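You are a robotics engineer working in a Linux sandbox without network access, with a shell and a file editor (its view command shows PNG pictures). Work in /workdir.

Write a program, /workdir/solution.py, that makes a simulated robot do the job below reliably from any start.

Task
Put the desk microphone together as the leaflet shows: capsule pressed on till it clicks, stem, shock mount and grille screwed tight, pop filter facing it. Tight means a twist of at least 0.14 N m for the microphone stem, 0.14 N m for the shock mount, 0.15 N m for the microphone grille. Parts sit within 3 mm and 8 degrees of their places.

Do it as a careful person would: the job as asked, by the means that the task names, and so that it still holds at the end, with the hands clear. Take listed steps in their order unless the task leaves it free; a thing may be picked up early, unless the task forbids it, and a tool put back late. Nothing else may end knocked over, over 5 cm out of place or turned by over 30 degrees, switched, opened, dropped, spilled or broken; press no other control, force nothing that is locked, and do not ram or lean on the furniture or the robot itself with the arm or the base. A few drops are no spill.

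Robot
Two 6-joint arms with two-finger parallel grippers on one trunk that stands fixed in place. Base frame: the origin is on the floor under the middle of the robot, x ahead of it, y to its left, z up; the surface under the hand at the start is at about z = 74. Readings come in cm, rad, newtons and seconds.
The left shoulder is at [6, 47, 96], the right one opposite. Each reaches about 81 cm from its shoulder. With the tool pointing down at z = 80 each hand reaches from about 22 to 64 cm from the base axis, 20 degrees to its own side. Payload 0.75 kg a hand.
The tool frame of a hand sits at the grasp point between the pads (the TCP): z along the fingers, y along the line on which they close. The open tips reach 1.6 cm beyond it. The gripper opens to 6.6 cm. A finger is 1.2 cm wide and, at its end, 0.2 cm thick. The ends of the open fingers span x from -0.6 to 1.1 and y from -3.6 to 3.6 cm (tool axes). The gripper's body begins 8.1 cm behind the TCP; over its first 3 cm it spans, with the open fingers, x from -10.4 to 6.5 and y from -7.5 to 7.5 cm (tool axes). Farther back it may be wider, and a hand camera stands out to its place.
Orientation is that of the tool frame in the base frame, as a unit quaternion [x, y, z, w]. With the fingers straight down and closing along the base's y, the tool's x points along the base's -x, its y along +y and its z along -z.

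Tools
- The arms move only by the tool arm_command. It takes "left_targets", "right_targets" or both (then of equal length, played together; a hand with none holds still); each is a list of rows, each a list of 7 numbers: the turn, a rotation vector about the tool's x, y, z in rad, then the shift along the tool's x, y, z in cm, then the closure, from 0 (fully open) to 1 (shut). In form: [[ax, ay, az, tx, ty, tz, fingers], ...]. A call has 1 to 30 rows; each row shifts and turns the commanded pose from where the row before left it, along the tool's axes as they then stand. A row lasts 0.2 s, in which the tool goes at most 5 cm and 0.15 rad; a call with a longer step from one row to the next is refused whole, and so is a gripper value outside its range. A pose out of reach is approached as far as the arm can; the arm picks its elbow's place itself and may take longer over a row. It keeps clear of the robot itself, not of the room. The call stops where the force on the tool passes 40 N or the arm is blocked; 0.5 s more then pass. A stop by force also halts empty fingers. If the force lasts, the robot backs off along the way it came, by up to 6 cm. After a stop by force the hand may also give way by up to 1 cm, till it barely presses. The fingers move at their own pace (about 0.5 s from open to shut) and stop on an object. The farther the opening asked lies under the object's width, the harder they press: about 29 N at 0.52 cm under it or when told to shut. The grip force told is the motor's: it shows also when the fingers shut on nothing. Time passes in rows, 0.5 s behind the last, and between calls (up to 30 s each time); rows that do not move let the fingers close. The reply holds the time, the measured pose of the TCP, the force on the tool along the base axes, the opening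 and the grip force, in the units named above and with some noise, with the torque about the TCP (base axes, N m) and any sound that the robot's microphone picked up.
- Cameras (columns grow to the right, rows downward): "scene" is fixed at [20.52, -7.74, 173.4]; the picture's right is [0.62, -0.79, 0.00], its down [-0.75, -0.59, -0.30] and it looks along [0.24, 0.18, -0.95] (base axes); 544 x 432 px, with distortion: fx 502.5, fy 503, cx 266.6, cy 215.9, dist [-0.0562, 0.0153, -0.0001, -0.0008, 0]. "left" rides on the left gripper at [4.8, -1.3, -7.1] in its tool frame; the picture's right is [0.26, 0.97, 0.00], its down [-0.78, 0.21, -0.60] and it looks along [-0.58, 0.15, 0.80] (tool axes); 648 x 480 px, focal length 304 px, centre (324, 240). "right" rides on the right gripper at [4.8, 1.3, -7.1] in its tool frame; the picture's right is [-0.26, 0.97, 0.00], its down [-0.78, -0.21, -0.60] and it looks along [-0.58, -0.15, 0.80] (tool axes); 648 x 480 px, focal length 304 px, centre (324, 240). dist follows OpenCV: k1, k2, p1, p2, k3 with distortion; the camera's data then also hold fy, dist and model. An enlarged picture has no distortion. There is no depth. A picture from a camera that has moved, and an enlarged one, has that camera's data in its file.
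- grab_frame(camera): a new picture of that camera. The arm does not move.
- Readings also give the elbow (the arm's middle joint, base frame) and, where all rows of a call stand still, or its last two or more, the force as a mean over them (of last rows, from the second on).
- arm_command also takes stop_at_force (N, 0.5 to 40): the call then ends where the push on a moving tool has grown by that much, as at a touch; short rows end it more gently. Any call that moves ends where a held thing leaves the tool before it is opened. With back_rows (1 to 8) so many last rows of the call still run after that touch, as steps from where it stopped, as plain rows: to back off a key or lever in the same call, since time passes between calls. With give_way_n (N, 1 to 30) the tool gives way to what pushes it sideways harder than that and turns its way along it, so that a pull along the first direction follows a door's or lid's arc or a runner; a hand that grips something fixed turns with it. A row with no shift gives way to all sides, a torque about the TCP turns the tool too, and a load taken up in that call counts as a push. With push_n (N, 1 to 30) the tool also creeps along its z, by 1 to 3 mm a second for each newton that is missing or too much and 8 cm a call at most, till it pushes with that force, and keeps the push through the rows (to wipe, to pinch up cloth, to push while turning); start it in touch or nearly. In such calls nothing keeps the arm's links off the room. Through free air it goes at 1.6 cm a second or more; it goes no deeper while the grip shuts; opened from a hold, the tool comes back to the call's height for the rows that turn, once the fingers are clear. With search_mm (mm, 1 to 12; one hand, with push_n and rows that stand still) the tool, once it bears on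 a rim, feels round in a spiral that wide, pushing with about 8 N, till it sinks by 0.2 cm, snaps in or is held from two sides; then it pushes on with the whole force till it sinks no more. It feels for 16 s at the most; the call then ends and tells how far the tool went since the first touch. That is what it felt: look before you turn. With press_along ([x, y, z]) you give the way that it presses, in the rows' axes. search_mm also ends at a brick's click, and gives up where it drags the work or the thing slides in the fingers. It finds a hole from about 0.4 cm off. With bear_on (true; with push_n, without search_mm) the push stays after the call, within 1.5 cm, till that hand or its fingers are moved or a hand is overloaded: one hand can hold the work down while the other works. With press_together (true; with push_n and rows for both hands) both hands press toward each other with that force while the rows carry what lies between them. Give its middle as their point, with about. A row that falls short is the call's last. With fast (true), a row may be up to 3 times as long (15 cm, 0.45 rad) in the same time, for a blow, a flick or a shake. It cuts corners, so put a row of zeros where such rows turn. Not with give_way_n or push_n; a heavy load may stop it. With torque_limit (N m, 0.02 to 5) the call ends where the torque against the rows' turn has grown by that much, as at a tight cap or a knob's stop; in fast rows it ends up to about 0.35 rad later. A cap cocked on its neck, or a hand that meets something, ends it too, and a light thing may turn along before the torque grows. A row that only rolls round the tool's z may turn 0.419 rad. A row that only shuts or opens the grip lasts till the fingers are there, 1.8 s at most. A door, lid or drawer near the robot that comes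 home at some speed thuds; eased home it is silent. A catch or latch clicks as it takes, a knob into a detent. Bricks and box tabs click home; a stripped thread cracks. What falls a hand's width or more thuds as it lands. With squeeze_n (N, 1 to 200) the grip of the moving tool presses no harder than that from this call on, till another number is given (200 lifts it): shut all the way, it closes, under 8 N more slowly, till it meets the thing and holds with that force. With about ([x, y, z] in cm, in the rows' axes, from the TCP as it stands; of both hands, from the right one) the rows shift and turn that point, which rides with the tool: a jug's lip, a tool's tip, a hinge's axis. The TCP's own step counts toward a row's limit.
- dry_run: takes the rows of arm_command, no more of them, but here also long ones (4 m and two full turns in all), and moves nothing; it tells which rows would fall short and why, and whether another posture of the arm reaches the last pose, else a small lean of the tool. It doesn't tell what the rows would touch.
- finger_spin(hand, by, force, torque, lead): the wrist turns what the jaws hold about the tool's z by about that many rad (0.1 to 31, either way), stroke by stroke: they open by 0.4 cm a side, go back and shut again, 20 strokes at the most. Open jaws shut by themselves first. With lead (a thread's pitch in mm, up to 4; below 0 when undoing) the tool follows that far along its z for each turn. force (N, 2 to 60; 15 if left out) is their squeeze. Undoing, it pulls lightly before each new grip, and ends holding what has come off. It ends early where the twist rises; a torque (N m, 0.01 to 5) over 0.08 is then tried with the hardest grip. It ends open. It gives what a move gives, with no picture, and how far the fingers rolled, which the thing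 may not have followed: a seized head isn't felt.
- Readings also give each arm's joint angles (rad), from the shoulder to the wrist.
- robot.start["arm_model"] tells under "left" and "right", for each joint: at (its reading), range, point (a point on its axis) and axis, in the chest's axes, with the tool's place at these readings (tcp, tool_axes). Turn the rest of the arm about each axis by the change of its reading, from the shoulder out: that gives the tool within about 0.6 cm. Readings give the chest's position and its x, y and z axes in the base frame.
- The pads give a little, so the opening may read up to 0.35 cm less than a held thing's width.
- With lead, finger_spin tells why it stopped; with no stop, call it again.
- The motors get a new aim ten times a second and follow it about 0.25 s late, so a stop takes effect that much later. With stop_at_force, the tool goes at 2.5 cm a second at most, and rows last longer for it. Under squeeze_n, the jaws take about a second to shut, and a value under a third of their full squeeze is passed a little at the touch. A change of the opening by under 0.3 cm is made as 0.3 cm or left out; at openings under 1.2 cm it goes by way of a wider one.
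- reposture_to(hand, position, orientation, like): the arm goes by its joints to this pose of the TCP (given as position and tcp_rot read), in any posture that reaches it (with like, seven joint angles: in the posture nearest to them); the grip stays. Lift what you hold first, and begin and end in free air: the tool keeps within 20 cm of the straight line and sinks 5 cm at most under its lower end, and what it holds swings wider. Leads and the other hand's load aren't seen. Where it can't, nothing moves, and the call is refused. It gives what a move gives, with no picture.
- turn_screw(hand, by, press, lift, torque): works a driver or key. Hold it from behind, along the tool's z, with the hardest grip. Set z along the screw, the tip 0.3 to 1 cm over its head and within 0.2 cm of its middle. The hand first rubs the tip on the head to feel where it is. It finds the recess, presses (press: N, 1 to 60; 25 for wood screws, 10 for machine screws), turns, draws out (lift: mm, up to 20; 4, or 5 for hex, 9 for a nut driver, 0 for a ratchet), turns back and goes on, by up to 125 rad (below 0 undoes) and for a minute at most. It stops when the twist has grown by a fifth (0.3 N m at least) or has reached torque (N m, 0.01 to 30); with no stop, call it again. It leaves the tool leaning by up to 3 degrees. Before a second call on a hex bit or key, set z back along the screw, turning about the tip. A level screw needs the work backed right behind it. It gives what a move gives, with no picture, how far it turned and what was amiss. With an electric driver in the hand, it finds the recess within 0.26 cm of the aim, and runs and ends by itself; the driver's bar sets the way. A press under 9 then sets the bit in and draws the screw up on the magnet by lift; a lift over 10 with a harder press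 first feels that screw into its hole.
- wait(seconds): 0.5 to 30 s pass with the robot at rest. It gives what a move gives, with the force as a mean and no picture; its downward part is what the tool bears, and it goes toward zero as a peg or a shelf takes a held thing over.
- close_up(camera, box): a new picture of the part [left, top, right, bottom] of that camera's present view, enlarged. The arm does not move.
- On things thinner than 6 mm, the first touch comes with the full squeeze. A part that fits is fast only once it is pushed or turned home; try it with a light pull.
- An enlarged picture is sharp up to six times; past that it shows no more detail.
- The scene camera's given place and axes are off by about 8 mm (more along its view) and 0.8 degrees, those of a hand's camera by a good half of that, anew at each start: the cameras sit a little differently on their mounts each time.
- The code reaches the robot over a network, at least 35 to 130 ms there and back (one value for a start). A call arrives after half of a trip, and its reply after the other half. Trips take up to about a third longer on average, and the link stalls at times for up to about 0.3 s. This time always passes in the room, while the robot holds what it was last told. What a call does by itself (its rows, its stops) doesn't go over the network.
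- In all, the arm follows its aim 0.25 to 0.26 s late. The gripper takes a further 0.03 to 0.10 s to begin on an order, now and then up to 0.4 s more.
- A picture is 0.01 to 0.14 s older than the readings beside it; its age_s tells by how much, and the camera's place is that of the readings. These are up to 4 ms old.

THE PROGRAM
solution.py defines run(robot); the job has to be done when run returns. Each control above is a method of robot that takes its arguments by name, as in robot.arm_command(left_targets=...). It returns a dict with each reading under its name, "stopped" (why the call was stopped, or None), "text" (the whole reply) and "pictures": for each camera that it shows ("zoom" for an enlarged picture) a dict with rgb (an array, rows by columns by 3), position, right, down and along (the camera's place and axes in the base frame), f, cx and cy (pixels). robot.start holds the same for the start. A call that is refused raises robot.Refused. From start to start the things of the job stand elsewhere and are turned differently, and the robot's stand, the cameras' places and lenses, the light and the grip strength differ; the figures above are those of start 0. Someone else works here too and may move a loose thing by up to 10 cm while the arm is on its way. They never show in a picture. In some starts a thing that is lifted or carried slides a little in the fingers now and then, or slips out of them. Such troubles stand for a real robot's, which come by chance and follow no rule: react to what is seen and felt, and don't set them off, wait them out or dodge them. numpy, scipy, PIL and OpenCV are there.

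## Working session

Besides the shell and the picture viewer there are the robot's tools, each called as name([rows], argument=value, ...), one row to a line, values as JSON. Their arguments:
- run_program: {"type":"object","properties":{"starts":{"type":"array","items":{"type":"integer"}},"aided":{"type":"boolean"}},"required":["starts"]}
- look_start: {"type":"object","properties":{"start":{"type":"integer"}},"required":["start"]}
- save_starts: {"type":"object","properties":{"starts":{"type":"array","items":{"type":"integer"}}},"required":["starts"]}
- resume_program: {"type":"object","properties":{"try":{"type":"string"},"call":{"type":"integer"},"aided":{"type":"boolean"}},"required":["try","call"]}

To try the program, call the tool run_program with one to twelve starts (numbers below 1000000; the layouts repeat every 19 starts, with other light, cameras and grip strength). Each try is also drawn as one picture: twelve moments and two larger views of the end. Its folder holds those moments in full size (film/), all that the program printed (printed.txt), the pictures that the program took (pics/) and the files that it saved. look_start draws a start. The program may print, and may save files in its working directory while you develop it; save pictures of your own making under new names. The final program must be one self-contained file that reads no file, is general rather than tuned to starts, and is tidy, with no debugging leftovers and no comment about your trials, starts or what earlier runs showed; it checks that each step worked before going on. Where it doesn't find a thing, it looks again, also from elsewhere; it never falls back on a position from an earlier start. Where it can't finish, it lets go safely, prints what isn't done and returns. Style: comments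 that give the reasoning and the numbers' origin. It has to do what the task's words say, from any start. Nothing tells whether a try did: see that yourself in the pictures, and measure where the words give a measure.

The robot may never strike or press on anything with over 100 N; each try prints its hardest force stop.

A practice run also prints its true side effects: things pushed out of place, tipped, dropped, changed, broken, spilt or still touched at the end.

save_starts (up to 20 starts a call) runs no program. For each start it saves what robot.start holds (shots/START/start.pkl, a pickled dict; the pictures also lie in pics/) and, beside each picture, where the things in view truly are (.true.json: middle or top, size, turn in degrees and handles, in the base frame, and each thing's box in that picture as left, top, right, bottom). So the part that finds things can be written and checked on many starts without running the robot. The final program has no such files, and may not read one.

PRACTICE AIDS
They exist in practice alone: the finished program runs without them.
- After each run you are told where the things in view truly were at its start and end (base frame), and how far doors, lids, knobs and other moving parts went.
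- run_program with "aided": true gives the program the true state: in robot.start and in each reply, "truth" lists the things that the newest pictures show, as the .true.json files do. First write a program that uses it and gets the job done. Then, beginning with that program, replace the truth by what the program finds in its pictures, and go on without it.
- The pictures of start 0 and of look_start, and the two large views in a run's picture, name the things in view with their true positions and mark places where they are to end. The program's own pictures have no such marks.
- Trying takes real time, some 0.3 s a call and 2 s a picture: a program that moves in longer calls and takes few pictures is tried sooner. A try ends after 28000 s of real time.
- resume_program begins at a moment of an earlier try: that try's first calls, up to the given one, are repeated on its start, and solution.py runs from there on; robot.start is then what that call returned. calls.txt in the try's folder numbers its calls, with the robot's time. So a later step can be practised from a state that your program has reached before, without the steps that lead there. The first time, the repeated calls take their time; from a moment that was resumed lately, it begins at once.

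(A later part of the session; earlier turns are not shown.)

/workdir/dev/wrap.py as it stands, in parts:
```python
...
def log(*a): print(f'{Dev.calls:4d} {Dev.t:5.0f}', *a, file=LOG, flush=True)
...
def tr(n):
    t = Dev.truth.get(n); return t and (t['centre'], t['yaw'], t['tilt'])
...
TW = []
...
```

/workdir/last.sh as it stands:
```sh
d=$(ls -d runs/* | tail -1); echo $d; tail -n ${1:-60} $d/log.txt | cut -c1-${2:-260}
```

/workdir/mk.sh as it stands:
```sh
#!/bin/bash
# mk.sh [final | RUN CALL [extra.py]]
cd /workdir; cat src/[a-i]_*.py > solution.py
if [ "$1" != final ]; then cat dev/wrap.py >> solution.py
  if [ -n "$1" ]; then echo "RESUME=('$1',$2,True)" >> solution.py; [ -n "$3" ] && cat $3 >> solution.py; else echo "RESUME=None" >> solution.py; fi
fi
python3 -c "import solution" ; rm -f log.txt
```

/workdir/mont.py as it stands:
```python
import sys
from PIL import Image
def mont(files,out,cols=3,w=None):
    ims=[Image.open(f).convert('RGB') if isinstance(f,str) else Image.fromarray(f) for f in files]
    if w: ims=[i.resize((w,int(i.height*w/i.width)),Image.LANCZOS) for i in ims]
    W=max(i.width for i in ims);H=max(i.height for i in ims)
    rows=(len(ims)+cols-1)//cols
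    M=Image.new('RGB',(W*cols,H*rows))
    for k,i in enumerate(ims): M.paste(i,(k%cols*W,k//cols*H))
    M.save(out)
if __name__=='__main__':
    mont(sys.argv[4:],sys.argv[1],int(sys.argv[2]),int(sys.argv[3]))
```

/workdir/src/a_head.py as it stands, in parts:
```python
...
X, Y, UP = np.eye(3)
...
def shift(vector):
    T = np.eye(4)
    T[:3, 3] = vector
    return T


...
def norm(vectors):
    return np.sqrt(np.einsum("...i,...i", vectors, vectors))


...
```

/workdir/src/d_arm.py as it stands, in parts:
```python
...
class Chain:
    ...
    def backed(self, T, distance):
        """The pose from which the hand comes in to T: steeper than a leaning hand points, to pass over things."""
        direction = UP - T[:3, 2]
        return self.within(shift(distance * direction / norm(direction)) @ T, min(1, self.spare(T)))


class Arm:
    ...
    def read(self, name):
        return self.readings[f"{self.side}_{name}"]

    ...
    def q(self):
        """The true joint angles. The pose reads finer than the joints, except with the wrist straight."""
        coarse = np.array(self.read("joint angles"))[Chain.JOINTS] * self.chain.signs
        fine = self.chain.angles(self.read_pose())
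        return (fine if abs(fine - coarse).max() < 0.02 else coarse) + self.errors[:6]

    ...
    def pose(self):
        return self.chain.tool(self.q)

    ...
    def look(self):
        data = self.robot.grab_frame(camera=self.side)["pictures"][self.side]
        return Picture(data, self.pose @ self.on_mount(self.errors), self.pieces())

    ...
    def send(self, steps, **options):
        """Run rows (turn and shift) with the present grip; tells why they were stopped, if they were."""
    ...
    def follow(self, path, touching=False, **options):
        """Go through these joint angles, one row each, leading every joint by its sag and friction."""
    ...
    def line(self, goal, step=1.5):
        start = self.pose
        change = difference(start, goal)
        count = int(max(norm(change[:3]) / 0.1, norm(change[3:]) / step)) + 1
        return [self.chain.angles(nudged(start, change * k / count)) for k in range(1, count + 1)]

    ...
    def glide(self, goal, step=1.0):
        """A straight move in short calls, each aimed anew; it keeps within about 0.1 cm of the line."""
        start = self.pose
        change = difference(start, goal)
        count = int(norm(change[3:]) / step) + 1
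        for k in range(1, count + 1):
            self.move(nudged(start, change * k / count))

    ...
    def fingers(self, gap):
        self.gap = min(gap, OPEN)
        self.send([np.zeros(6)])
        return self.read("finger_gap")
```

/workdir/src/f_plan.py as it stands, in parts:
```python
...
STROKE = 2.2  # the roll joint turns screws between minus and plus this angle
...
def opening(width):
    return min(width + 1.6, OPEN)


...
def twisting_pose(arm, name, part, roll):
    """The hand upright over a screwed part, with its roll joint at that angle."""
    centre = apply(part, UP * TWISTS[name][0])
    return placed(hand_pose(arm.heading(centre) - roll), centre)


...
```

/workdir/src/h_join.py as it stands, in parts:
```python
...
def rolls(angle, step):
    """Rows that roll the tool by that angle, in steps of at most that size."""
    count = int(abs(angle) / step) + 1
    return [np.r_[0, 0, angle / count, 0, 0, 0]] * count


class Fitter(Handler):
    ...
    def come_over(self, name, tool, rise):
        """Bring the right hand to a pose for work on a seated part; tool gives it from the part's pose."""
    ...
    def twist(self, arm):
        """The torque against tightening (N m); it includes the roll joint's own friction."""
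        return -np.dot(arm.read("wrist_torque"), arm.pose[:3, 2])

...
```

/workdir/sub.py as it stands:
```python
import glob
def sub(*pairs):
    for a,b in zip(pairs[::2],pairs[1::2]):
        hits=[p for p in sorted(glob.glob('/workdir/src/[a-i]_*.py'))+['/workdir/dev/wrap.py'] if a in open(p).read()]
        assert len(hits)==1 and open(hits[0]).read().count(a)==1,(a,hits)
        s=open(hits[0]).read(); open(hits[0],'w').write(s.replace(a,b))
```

resume_program(try="047_start6", call=103, aided=true)

```text
start 6: the program ran to its end; ended at 334 s after 145 calls; force stops 0; side effects: none; picture: runs/048_start6/film.png
truly, at the start (base frame, cm): microphone base middle [59.1, 6.3, 75.6], turned 90.0 degrees; microphone body middle [34.4, 29.4, 78.6], turned 179.0 degrees; foam windshield middle [64.1, -18.4, 76.8], turned 171.0 degrees; pop filter post middle [54.7, -8.7, 81.0], turned -114.0 degrees; pop filter middle [51.2, -16.5, 80.2], turned -114.0 degrees; microphone stem middle [42.3, 4.9, 75.2], turned -173.0 degrees; shock mount middle [58.9, 19.3, 76.2], turned -32.0 degrees; microphone capsule middle [48.7, 25.4, 74.9], turned 28.0 degrees; microphone grille middle [42.6, 19.4, 76.2], turned 179.0 degrees; peg board middle [52.6, -13.3, 75.2], turned -114.0 degrees; red sign letter middle [42.5, 36.0, 77.6], turned -98.0 degrees
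truly, at the end (base frame, cm): microphone base middle [36.7, 0.9, 75.6], turned 98.0 degrees; microphone body middle [34.4, 29.4, 78.6], turned 179.0 degrees; foam windshield middle [64.1, -18.4, 76.8], turned 171.0 degrees; pop filter post middle [54.7, -8.7, 81.0], turned -114.0 degrees; pop filter middle [51.2, -16.5, 80.2], turned -114.0 degrees; microphone stem middle [37.8, -14.7, 76.3], turned 112.0 degrees; shock mount middle [58.9, 19.3, 76.2], turned -32.0 degrees; microphone capsule middle [48.7, 25.4, 74.9], turned 28.0 degrees; microphone grille middle [42.6, 19.4, 76.2], turned 179.0 degrees; peg board middle [52.6, -13.3, 75.2], turned -114.0 degrees; wooden grip middle [48.0, -56.0, 77.7], turned -90.0 degrees; red sign letter middle [42.5, 36.0, 77.6], turned -98.0 degrees; microphone leaflet middle [79.2, 6.3, 87.3], turned -90.0 degrees
```

```bash
cd /workdir; sh last.sh 150 200
```

```text
runs/048_start6
 103     0 site [33.    0.   73.77]
 103     0 CHECKPOINT grip base cpu 1 real 82 mem 100
 103     0 GRIP base l lean30 c0.8 at[59.   7.4 73.8] q[-0.7  1.   1.   0.3  0.7 -0.7]
 109   218    find base q0.87 d [ 0.3 -0.1  0.1] [-0.05  0.04  0.05] err [-0.08  1.24 -0.19] tilt 0 pic 1
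 114   221    find base q0.91 d [ 0.2 -0.1  0.1] [-0.07  0.02 -0.  ] err [-0.09  1.25 -0.19] tilt 0 pic 2
 119   226    gap 0.7
 121   234    let go left None None F [7.8, -2.3, -3.3]
 131   241    find base q0.87 d [-0.3  0.2  7. ] [-0.13  0.23  0.06] err [-0.04  0.58 -0.13] tilt 0 pic 3
 131   241 CHECKPOINT grip base cpu 2 real 104 mem 150
 131   241 GRIP base l lean-0 c0.0 at[36.6  1.8 73.9] q[-1.   0.9  1.1 -0.   1.2 -0.1]
 134   244    find base q0.91 d [-0.2  0.1  0.1] [-0.04 -0.05  0.01] err [-0.1   0.62 -0.12] tilt 0 pic 4
 139   247    find base q0.94 d [-0.  -0.1  0.1] [-0.01 -0.01 -0.02] err [-0.11  0.62 -0.14] tilt 0 pic 5
 144   252    gap 0.7
 145   253    let go left None None F [-0.1, 11.2, 4.4]
 155   261    find base q0.91 d [-0.   0.   1.4] [-0.01 -0.07  0.05] err [-0.06  0.56 -0.1 ] tilt 0 pic 6
 155   261 CHECKPOINT grip base cpu 2 real 115 mem 151
 155   261 GRIP base l lean0 c0.0 at[36.5  1.4 73.9] q[-1.   0.9  1.1 -0.   1.2  0.1]
 158   263    find base q0.91 d [ 0.   0.1 -0.1] [-0.06 -0.07 -0.01] err [-0.03  0.56 -0.11] tilt 0 pic 7
 162   266    find base q0.88 d [0.1 0.  0. ] [ 0.03 -0.02 -0.05] err [-0.03  0.57 -0.16] tilt 0 pic 8
 167   271    gap 0.7
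 168   272    let go left None None F [0.9, 9.6, 2.0]
 179   280    find base q0.90 d [-0.1  0.   0. ] [-0.05  0.01  0.07] err [-0.08  0.58 -0.09] tilt 0 pic 9
 179   280 CHECKPOINT grip base cpu 3 real 125 mem 151
 179   280 GRIP base l lean-0 c0.1 at[36.6  1.5 73.9] q[-1.   0.9  1.1 -0.   1.2  0.1]
 182   282    find base q0.92 d [-0.  0.  0.] [ 0.07 -0.03 -0.03] err [-0.09  0.56 -0.12] tilt 0 pic 10
 186   285    find base q0.90 d [ 0.1  0.  -0. ] [ 0.05  0.03 -0.03] err [-0.08  0.56 -0.15] tilt 0 pic 11
 191   289    gap 0.7
 192   291    let go left None None F [0.9, 11.1, 4.2]
 202   298    find base q0.91 d [-0.  -0.  -0.1] [-0.12  0.01  0.05] err [-0.07  0.56 -0.1 ] tilt 0 pic 12
 202   298 CHECKPOINT grip base cpu 4 real 135 mem 151
 202   298 GRIP base l lean0 c0.1 at[36.6  1.5 73.9] q[-1.   0.9  1.1 -0.   1.2  0.2]
 205   300    find base q0.92 d [-0.   0.   0.1] [-0.12 -0.02 -0.02] err [-0.06  0.57 -0.12] tilt 0 pic 13
 209   303    find base q0.89 d [ 0.1 -0.1 -0. ] [-0.   -0.   -0.02] err [-0.07  0.57 -0.14] tilt 0 pic 14
 214   307    gap 0.7
 215   308    let go left None None F [3.0, 9.0, 1.4]
 225   316    find base q0.93 d [-0.   0.   0.2] [-0.15 -0.01  0.03] err [-0.07  0.59 -0.1 ] tilt 0 pic 15
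 225   316 CHECKPOINT grip base cpu 5 real 144 mem 151
 225   316 GRIP base l lean-0 c0.1 at[36.6  1.5 73.9] q[-1.   0.9  1.1 -0.   1.2  0.1]
 228   318    find base q0.92 d [-0.1 -0.  -0. ] [-0.07  0.01 -0.01] err [-0.06  0.59 -0.12] tilt 0 pic 16
 232   320    find base q0.90 d [ 0.   0.1 -0.1] [-0.   -0.    0.07] err [-0.06  0.52 -0.04] tilt 0 pic 17
 237   325    gap 0.7
 238   327    let go left None None F [0.6, 11.6, 3.2]
 248   334    find base q0.92 d [0.  0.  0.1] [-0.05 -0.03 -0.05] err [-0.07  0.58 -0.09] tilt 0 pic 18
 248   334 !! trouble: the base doesn't come to its place
 248   334 Traceback (most recent call last):
  File "solution.py", line 1733, in run
    resumed(job)
    ~~~~~~~^^^^^
  File "solution.py", line 1739, in resumed
    def resumed(job): job.work()
                      ~~~~~~~~^^
  File "solution.py", line 1616, in work
    self.slide()
    ~~~~~~~~~~^^
  File "solution.py", line 1379, in slide
    raise Trouble("the base doesn't come to its place")
<run_path>.Trouble: the base doesn't come to its place

 248   334 END ['base'] cpu 5 real 154 mem 151
```

```bash
cd /workdir; python3 - <<'E'
from sub import sub
sub('''            step = step * (1 + 0.7 / norm(step))  # the hand trails by about so much against the base's friction
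            arm.follow(arm.line(shift(step) @ start, 0.8), touching=True)
            self.poses["base"] = shift((arm.pose - start)[:3, 3] * [1, 1, 0]) @ self.poses["base"]
''','''            aim = step
            for _ in range(4):  # against the base's friction the hand trails by up to 3 cm, so it aims beyond
                arm.follow(arm.line(shift(aim) @ start, 0.8), touching=True)
                gone = (arm.pose - start)[:3, 3] * [1, 1, 0]
                if norm(step - gone) < 0.6:
                    break
                aim = aim + step - gone
            self.poses["base"] = shift(gone) @ self.poses["base"]
''','arm.glide(arm.chain.backed(arm.pose, back))','arm.glide(arm.chain.backed(arm.pose, back), 1.4)')
E
./mk.sh 047_start6 103
```

```text
(no output)
```

resume_program(try="047_start6", call=103, aided=true)

```text
start 6: the program ran to its end; ended at 636 s after 417 calls; force stops 0; side effects: none; picture: runs/049_start6/film.png
truly, at the start (base frame, cm): microphone base middle [59.1, 6.3, 75.6], turned 90.0 degrees; microphone body middle [34.4, 29.4, 78.6], turned 179.0 degrees; foam windshield middle [64.1, -18.4, 76.8], turned 171.0 degrees; pop filter post middle [54.7, -8.7, 81.0], turned -114.0 degrees; pop filter middle [51.2, -16.5, 80.2], turned -114.0 degrees; microphone stem middle [42.3, 4.9, 75.2], turned -173.0 degrees; shock mount middle [58.9, 19.3, 76.2], turned -32.0 degrees; microphone capsule middle [48.7, 25.4, 74.9], turned 28.0 degrees; microphone grille middle [42.6, 19.4, 76.2], turned 179.0 degrees; peg board middle [52.6, -13.3, 75.2], turned -114.0 degrees; red sign letter middle [42.5, 36.0, 77.6], turned -98.0 degrees
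truly, at the end (base frame, cm): microphone base middle [35.0, -0.1, 75.6], turned 95.0 degrees; microphone body middle [34.4, 29.4, 78.6], turned 179.0 degrees; foam windshield middle [64.1, -18.4, 76.8], turned 171.0 degrees; pop filter post middle [54.7, -8.7, 81.0], turned -114.0 degrees; pop filter middle [51.2, -16.5, 80.2], turned -114.0 degrees; microphone stem middle [33.4, -0.3, 78.5], turned -179.0 degrees; shock mount middle [57.1, 12.4, 76.2], turned -26.0 degrees; microphone capsule middle [48.7, 25.4, 74.9], turned 28.0 degrees; microphone grille middle [42.6, 19.4, 76.2], turned 179.0 degrees; green sign letter middle [63.5, 40.0, 77.6], turned 105.0 degrees; microphone leaflet middle [79.2, 6.3, 87.3], turned -90.0 degrees; red sign letter middle [42.5, 36.0, 77.6], turned -98.0 degrees; pink sign letter middle [43.0, 45.5, 77.6], turned -75.0 degrees; grey sign letter middle [63.0, 50.0, 77.6], turned -85.0 degrees; wooden grip middle [48.0, -56.0, 77.7], turned -90.0 degrees; peg board middle [52.6, -13.3, 75.2], turned -114.0 degrees
```

```bash
cd /workdir; sh last.sh 150 200
```

```text
runs/049_start6
 103     0 site [33.    0.   73.77]
 103     0 CHECKPOINT grip base cpu 1 real 1 mem 100
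 103     0 GRIP base l lean30 c0.8 at[59.   7.4 73.8] q[-0.7  1.   1.   0.3  0.7 -0.7]
 109   218    find base q0.87 d [ 0.3 -0.1  0. ] [-0.02  0.08  0.03] err [-0.11  1.17 -0.21] tilt 0 pic 1
 114   221    find base q0.90 d [ 0.1 -0.1  0.1] [-0.04  0.    0.  ] err [-0.1   1.22 -0.21] tilt 0 pic 2
 119   225    gap 0.7
 122   235    let go left None None F [5.1, 7.3, 4.0]
 131   242    find base q0.87 d [-0.2  0.3  5.8] [-0.07  0.2   0.1 ] err [-0.01  0.55 -0.11] tilt 0 pic 3
 131   242 CHECKPOINT grip stem cpu 2 real 21 mem 151
 131   242 GRIP stem r lean-0 c0.0 at[ 37.9 -14.   74.1] q[ 0.8  0.7  1.6 -0.   0.9  0. ]
 136   258    find stem q0.72 d [ 0.  -0.2  0. ] [ 0.01  0.05 -0.13] err [-0.06  0.64 -0.01] tilt 0 pic 4
 141   261    find stem q0.70 d [ 0.2 -0.1 -0. ] [ 0.02 -0.03  0.07] err [-0.11  0.57  0.07] tilt 0 pic 5
 146   265    gap 1.78
 151   268    measure stem q0.76 d [ 0.6 -0.1  0. ] [0.14 0.14 0.07] err [-0.11  0.58 -0.08] tilt 0 pic 6
 151   268 INSERT stem r lean0 c0.2 at[33.6  0.6 76.1] q[ 1.1  0.9  1.   0.   1.2 -0.6]
 155   273    measure stem q0.77 d [1.6 0.2 0. ] [-0.03 -0.    0.11] err [-0.09  0.42  0.13] tilt 1 pic 7
 155   273    sight built q0.95 d [0.2 0.5 0.1] [-0.04  0.11 -0.12] err [-0.04  0.66 -0.12] tilt 0 pic 7
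 157   274    measure stem q0.72 d [ 3.4 -0.7 -0. ] [0.08 0.22 0.05] err [0.07 0.53 0.2 ] tilt 3 pic 8
 157   274    sight built q0.93 d [0.2 0.5 0.1] [ 0.01  0.03 -0.1 ] err [-0.01  0.69 -0.1 ] tilt 0 pic 8
 163   279    tap [-0.5  -0.06] at [-0.4   0.08  0.29] F [-0.9, -0.3, 6.5]
 171   285    tap [0. 0.] at [ 0.03  0.11 -0.13] F [0.7, 2.1, 1.2]
 174   288    let go right stem [33.61  0.84 77.  ] F [-3.2, -4.3, 9.4]
 180   292    sight built q0.92 d [ 0.4  0.7 -0. ] [-0.02  0.05 -0.1 ] err [-0.01  0.73 -0.1 ] tilt 0 pic 9
 180   292    sight stem q0.74 d [ 0.3 -0.5 -0. ] [ 0.   -0.05  0.28] err [-0.03  0.55  0.09] tilt 0 pic 9
 181   294 CHECKPOINT fasten stem cpu 3 real 49 mem 152
 184   298    sight built q0.92 d [ 0.1  0.4 -0.2] [ 0.01  0.13 -0.1 ] err [ 0.01  0.86 -0.1 ] tilt 0 pic 10
 184   298    sight stem q0.81 d [-0.1  0.5 -0. ] [0.06 0.01 0.17] err [ 0.08  0.78 -0.01] tilt 0 pic 10
 198   319    stroke False idle -0.01 roll 2.19 gap 2.44 [33.49  0.83 77.73] F [1.3, 0.6, 4.3] [0.01, 0.04, -0.02, -0.02, -0.07]
 268   385    stroke False idle -0.01 roll 2.20 gap 2.63 [33.46  0.76 77.75] F [0.6, 0.3, 0.8] [0.0, 0.02, 0.05, 0.06, 0.06, 0.06, 0.04, 0.02, 0.06, 0.07, 0.08, 0.08, 0.08, 0.07, -0.07, 0.08, 0.1, 0.0
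 323   439    stroke False idle -0.01 roll 2.21 gap 2.44 [33.39  0.8  77.75] F [1.6, 3.6, 0.3] [0.04, 0.08, 0.08, 0.08, 0.1, 0.06, 0.09, 0.04, 0.06, 0.12, 0.11, 0.08, 0.09, 0.12, 0.12, 0.14, 0.11, 0.0
 393   505    stroke False idle -0.01 roll 2.21 gap 2.59 [33.39  0.68 77.73] F [0.3, -0.2, -0.2] [-0.01, 0.04, 0.07, 0.07, 0.05, 0.08, 0.03, 0.11, 0.09, 0.11, 0.1, 0.09, 0.03, 0.1, 0.01, 0.04, 0.11, 0
 463   570    stroke False idle -0.01 roll 2.21 gap 2.44 [33.2   0.69 77.75] F [1.6, 2.4, -0.2] [-0.03, 0.08, 0.08, 0.07, 0.08, 0.11, 0.06, 0.01, 0.06, 0.08, 0.06, 0.09, 0.03, 0.07, -0.04, 0.07, 0.09,
 508   613    stroke True idle -0.01 roll 0.91 gap 2.63 [33.35  0.47 77.76] F [-0.8, -2.0, -0.3] [0.05, 0.03, 0.07, 0.1, 0.08, 0.07, 0.11, 0.13, 0.09, 0.13, 0.1, 0.12, 0.14, 0.11, 0.16, 0.16, 0.14, 0.
 508   613    let go right None None F [-0.8, -2.0, -0.3]
 514   618 CHECKPOINT grip mount cpu 4 real 270 mem 152
 514   618 GRIP mount l lean10 c0.3 at[58.6 20.2 74. ] q[-0.5  1.   1.   0.   1.  -0.2]
 520   636    find mount q0.16 d [ 0. -0. -0.] [-0.17 -0.03 -0.02] err [-0.19  6.   -0.06] tilt 0 pic 11
 520   636 !! trouble: the mount is not where it was expected
 520   636 Traceback (most recent call last):
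  File "solution.py", line 1738, in run
    resumed(job)
    ~~~~~~~^^^^^
  File "solution.py", line 1744, in resumed
    def resumed(job): job.work()
                      ~~~~~~~~^^
  File "solution.py", line 1629, in work
    self.take(name, pick)
    ~~~~~~~~~^^^^^^^^^^^^
  File "solution.py", line 1310, in take
    self.grip(name, way)
    ~~~~~~~~~^^^^^^^^^^^
  File "solution.py", line 1701, in g
    r = f(self, *a, **k)
  File "solution.py", line 1302, in grip
    pose = self.find(arm, name, pose, 2)
  File "solution.py", line 1275, in find
    raise Trouble(f"the {name} is not where it was expected")
<run_path>.Trouble: the mount is not where it was expected

 520   636 END ['base', 'stem'] cpu 4 real 278 mem 152
```

```bash
cd /workdir; grep stroke runs/049_start6/log.txt | tail -3 | cut -c90-; python3 mont.py tmp/a.png 4 300 runs/049_start6/fits/01[58]*.jpg
```

```text
, -0.2] [-0.01, 0.04, 0.07, 0.07, 0.05, 0.08, 0.03, 0.11, 0.09, 0.11, 0.1, 0.09, 0.03, 0.1, 0.01, 0.04, 0.11, 0.09, 0.11, 0.1, 0.1, 0.1, 0.1, 0.11, 0.11, 0.15, 0.12, 0.13, 0.13, 0.16, 0.16, 0.13, 0.13, 0.17, 0.11, 0.13, 0.11, 0.15, 0.12, 0.13, 0.13, 0.16, 0.2, 0.15, 0.21, 0.16, 0.16, 0.16, 0.19, 0.12, 0.14, 0.19, 0.14, 0.17, 0.17, 0.15, 0.18, 0.18, 0.18, 0.19, 0.15, 0.17, 0.17, 0.14]
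 -0.2] [-0.03, 0.08, 0.08, 0.07, 0.08, 0.11, 0.06, 0.01, 0.06, 0.08, 0.06, 0.09, 0.03, 0.07, -0.04, 0.07, 0.09, 0.07, 0.13, 0.1, 0.15, 0.08, 0.11, 0.11, 0.15, 0.15, 0.15, 0.13, 0.16, 0.16, 0.12, 0.12, 0.14, 0.12, 0.16, 0.18, 0.15, 0.16, 0.2, 0.21, 0.19, 0.16, 0.14, 0.22, 0.17, 0.19, 0.21, 0.23, 0.21, 0.19, 0.17, 0.15, 0.21, 0.18, 0.18, 0.13, 0.13, 0.21, 0.17, 0.2, 0.19, 0.13, 0.13, 0.16]
, -0.3] [0.05, 0.03, 0.07, 0.1, 0.08, 0.07, 0.11, 0.13, 0.09, 0.13, 0.1, 0.12, 0.14, 0.11, 0.16, 0.16, 0.14, 0.12, 0.18, 0.18, 0.2, 0.18, 0.13, 0.18, 0.15, 0.21, 0.14, 0.2, 0.22, 0.21, 0.18, 0.18, 0.22, 0.26, 0.21, 0.22, 0.23, 0.23, 0.24, 0.23, 0.29]
```

View /workdir/tmp/a.png

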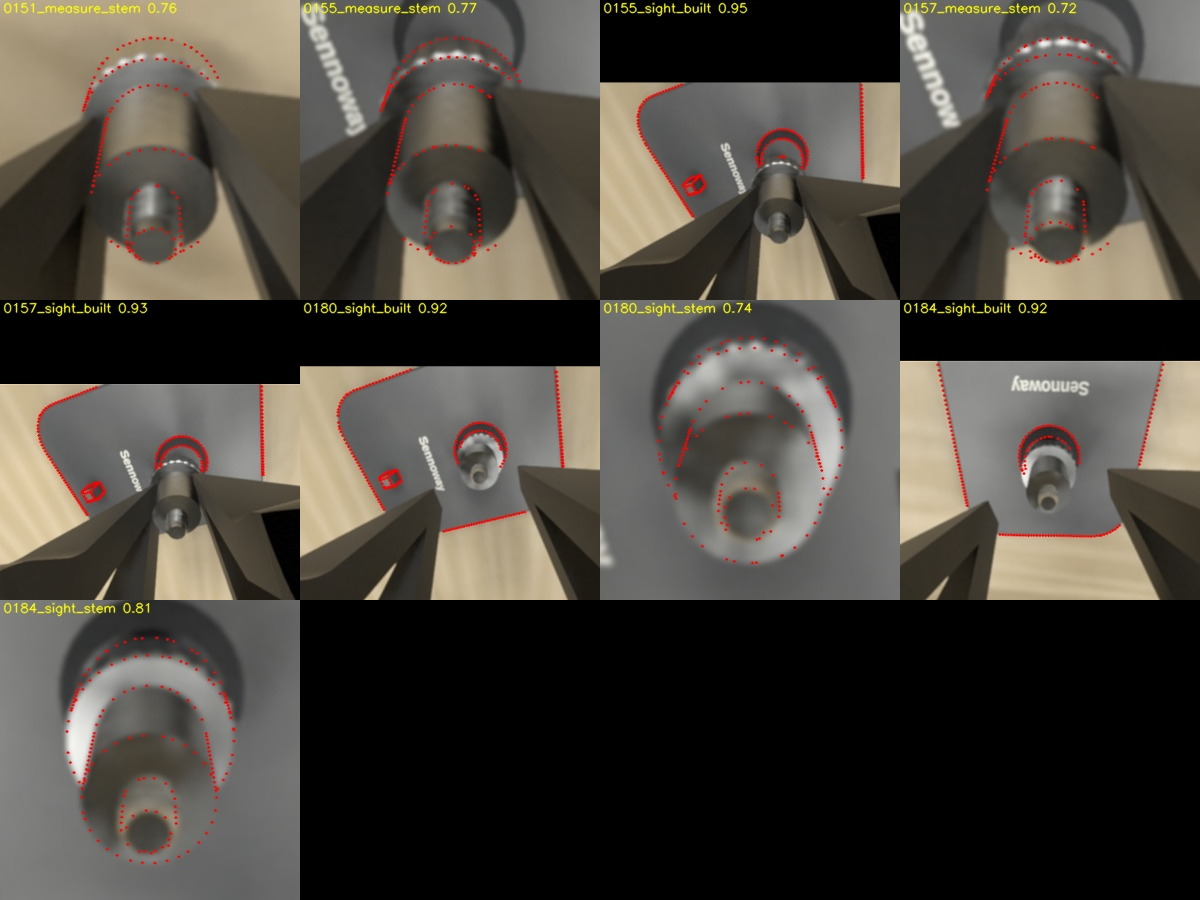

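```bash
cd /workdir; cat > tmp/x.py <<'E'
def resumed(j):
    arm=j.right; name='stem'; width=2.7
    arm.fingers(opening(width))
    goal = j.come_over(name, lambda pose: twisting_pose(arm, name, pose, -STROKE), 0.4)
    def sweep(sign,n=15,step=.29):
        o=[]
        for k in range(n):
            arm.send(rolls(sign*step,.1)); o.append(round(100*j.twist(arm)))
        TW.clear(); return o
    log('free+',sweep(1)); log('free-',sweep(-1))
    arm.glide(shift(0.2 * UP) @ goal)
    for s in range(7):
        arm.fingers(0); g=arm.read('finger_gap'); o=[]
        while arm.q[5]<STROKE:
            arm.send(rolls(.29 if s<4 else .1,.1)); o.append(round(100*j.twist(arm)))
            if o[-1]>38: break
        arm.look(); log('stroke',g,arm.read('finger_gap'),o,arm.pose[:3,3],tr('stem'),tr('base'))
        if o[-1]>38: break
        arm.fingers(opening(width)); arm.send(rolls(-STROKE - arm.q[5], 0.4))
    for k in range(8):
        arm.send(rolls(.04,.1)); arm.look(); log(arm.q[5],j.twist(arm),tr('stem'),tr('base'))
E
./mk.sh 049_start6 181 tmp/x.py
```

```text
(no output)
```

resume_program(try="049_start6", call=181, aided=true)

```text
start 6: the program ran to its end; ended at 511 s after 204 calls; force stops 0; side effects: mic base is still touched; mic stem is still touched; picture: runs/050_start6/film.png
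truly, at the start (base frame, cm): microphone base middle [59.1, 6.3, 75.6], turned 90.0 degrees; microphone body middle [34.4, 29.4, 78.6], turned 179.0 degrees; foam windshield middle [64.1, -18.4, 76.8], turned 171.0 degrees; pop filter post middle [54.7, -8.7, 81.0], turned -114.0 degrees; pop filter middle [51.2, -16.5, 80.2], turned -114.0 degrees; microphone stem middle [42.3, 4.9, 75.2], turned -173.0 degrees; shock mount middle [58.9, 19.3, 76.2], turned -32.0 degrees; microphone capsule middle [48.7, 25.4, 74.9], turned 28.0 degrees; microphone grille middle [42.6, 19.4, 76.2], turned 179.0 degrees; peg board middle [52.6, -13.3, 75.2], turned -114.0 degrees; red sign letter middle [42.5, 36.0, 77.6], turned -98.0 degrees
truly, at the end (base frame, cm): microphone base middle [35.2, 0.0, 75.6], turned 97.0 degrees; microphone body middle [34.4, 29.4, 78.6], turned 179.0 degrees; foam windshield middle [64.1, -18.4, 76.8], turned 171.0 degrees; pop filter post middle [54.7, -8.7, 81.0], turned -114.0 degrees; pop filter middle [51.2, -16.5, 80.2], turned -114.0 degrees; microphone stem middle [33.5, -0.2, 78.5], turned 164.0 degrees; shock mount middle [58.9, 19.3, 76.2], turned -32.0 degrees; microphone capsule middle [48.7, 25.4, 74.9], turned 28.0 degrees; microphone grille middle [42.6, 19.4, 76.2], turned 179.0 degrees; peg board middle [52.6, -13.3, 75.2], turned -114.0 degrees; pink sign letter middle [43.0, 45.5, 77.6], turned -75.0 degrees; red sign letter middle [42.5, 36.0, 77.6], turned -98.0 degrees; purple sign letter middle [42.5, 55.0, 77.6], turned -102.0 degrees; orange sign letter middle [43.0, 64.5, 77.6], turned 80.0 degrees; sign rail middle [53.0, 55.0, 75.5], turned -90.0 degrees; blue sign letter middle [42.5, 74.0, 77.6], turned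 -80.0 degrees
```

```bash
cd /workdir; sh last.sh 150 400
```

```text
runs/050_start6
 184   298    sight built q0.93 d [ 0.1  0.4 -0.3] [ 0.06  0.09 -0.07] err [ 0.06  0.82 -0.07] tilt 0 pic 1
 184   298    sight stem q0.80 d [-0.2  0.6 -0. ] [ 0.09 -0.01  0.27] err [0.16 0.72 0.11] tilt 0 pic 1
 201   317 free+ [0, -1, -3, -3, -5, -1, 0, -2, -1, -2, 2, -1, 3, -4, 2]
 216   335 free- [4, -3, 0, -1, 2, -1, -3, 2, -1, -1, -3, -1, -2, -1, 0]
 238   358 stroke 2.44 2.44 [6, 3, 4, 4, 8, 8, 4, 4, -2, 4, 4, 5, 2, 2, 6, 3] [33.47  0.9  78.16] ([33.6, 0.0, 78.9], -102.0, 0) ([35.2, 0.2, 75.6], 96.0, 0)
 258   382 stroke 2.48 2.44 [1, 6, 3, 5, 6, 1, 3, 6, 6, 9, 4, 4, 3, 4, 8, 1] [33.43  0.71 77.76] ([33.5, -0.1, 78.8], -10.0, 0) ([35.2, 0.1, 75.6], 97.0, 0)
 278   406 stroke 2.52 2.44 [7, 8, 6, 12, 5, 8, 8, 7, 5, 11, 17, 15, 7, 8, 8, 4] [33.44  0.67 77.76] ([33.5, -0.1, 78.8], 79.0, 0) ([35.2, 0.0, 75.6], 97.0, 0)
 298   431 stroke 2.44 2.44 [7, 8, 11, 9, 3, 7, 13, 14, 17, 20, 16, 14, 13, 9, 10, 6] [33.45  0.56 77.77] ([33.5, -0.2, 78.7], 168.0, 0) ([35.2, 0.0, 75.6], 97.0, 0)
 347   480 stroke 2.44 2.44 [13, 11, 14, 13, 17, 10, 12, 9, 12, 6, -1, 6, 9, 7, 4, 1, 5, 8, 12, 13, 11, 11, 12, 16, 15, 11, 17, 19, 22, 19, 19, 21, 19, 19, 21, 23, 18, 14, 15, 14, 8, 9, 13, 16, 11] [33.44  0.49 77.73] ([33.5, -0.2, 78.6], -94.0, 0) ([35.1, 0.0, 75.6], 97.0, 0)
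 369   503 stroke 2.59 2.55 [17, 15, 17, 15, 10, 12, 13, 10, 14, 13, 9, 9, 11, 14, 18, 20, 25, 42] [33.47  0.43 77.75] ([33.5, -0.3, 78.5], 165.0, 0) ([35.1, -0.1, 75.6], 97.0, 0)
 371   504 -0.42350712032070753 0.48171034595351 ([33.5, -0.3, 78.5], 165.0, 0) ([35.1, -0.1, 75.6], 97.0, 0)
 373   505 -0.3805827642483407 0.40117827131232314 ([33.5, -0.3, 78.5], 165.0, 0) ([35.1, -0.1, 75.6], 97.0, 0)
 375   506 -0.3350927785366242 0.4211868695150913 ([33.5, -0.3, 78.5], 165.0, 0) ([35.1, -0.1, 75.6], 97.0, 0)
 377   507 -0.29050213391938984 0.4622584367053246 ([33.5, -0.2, 78.5], 164.0, 0) ([35.1, 0.0, 75.6], 97.0, 0)
 379   508 -0.2233061398465593 0.19834683996481828 ([33.5, -0.2, 78.5], 164.0, 0) ([35.1, 0.0, 75.6], 97.0, 0)
 381   509 -0.1897758288108958 0.2777232088299801 ([33.5, -0.2, 78.5], 164.0, 0) ([35.1, 0.0, 75.6], 97.0, 0)
 383   510 -0.1571081368941801 0.2679659584206388 ([33.5, -0.2, 78.5], 164.0, 0) ([35.1, 0.0, 75.6], 97.0, 0)
 385   511 -0.10528099713341968 0.2053987785580118 ([33.5, -0.2, 78.5], 164.0, 0) ([35.2, 0.0, 75.6], 97.0, 0)
 385   511 END ['base'] cpu 2 real 192 mem 149
```

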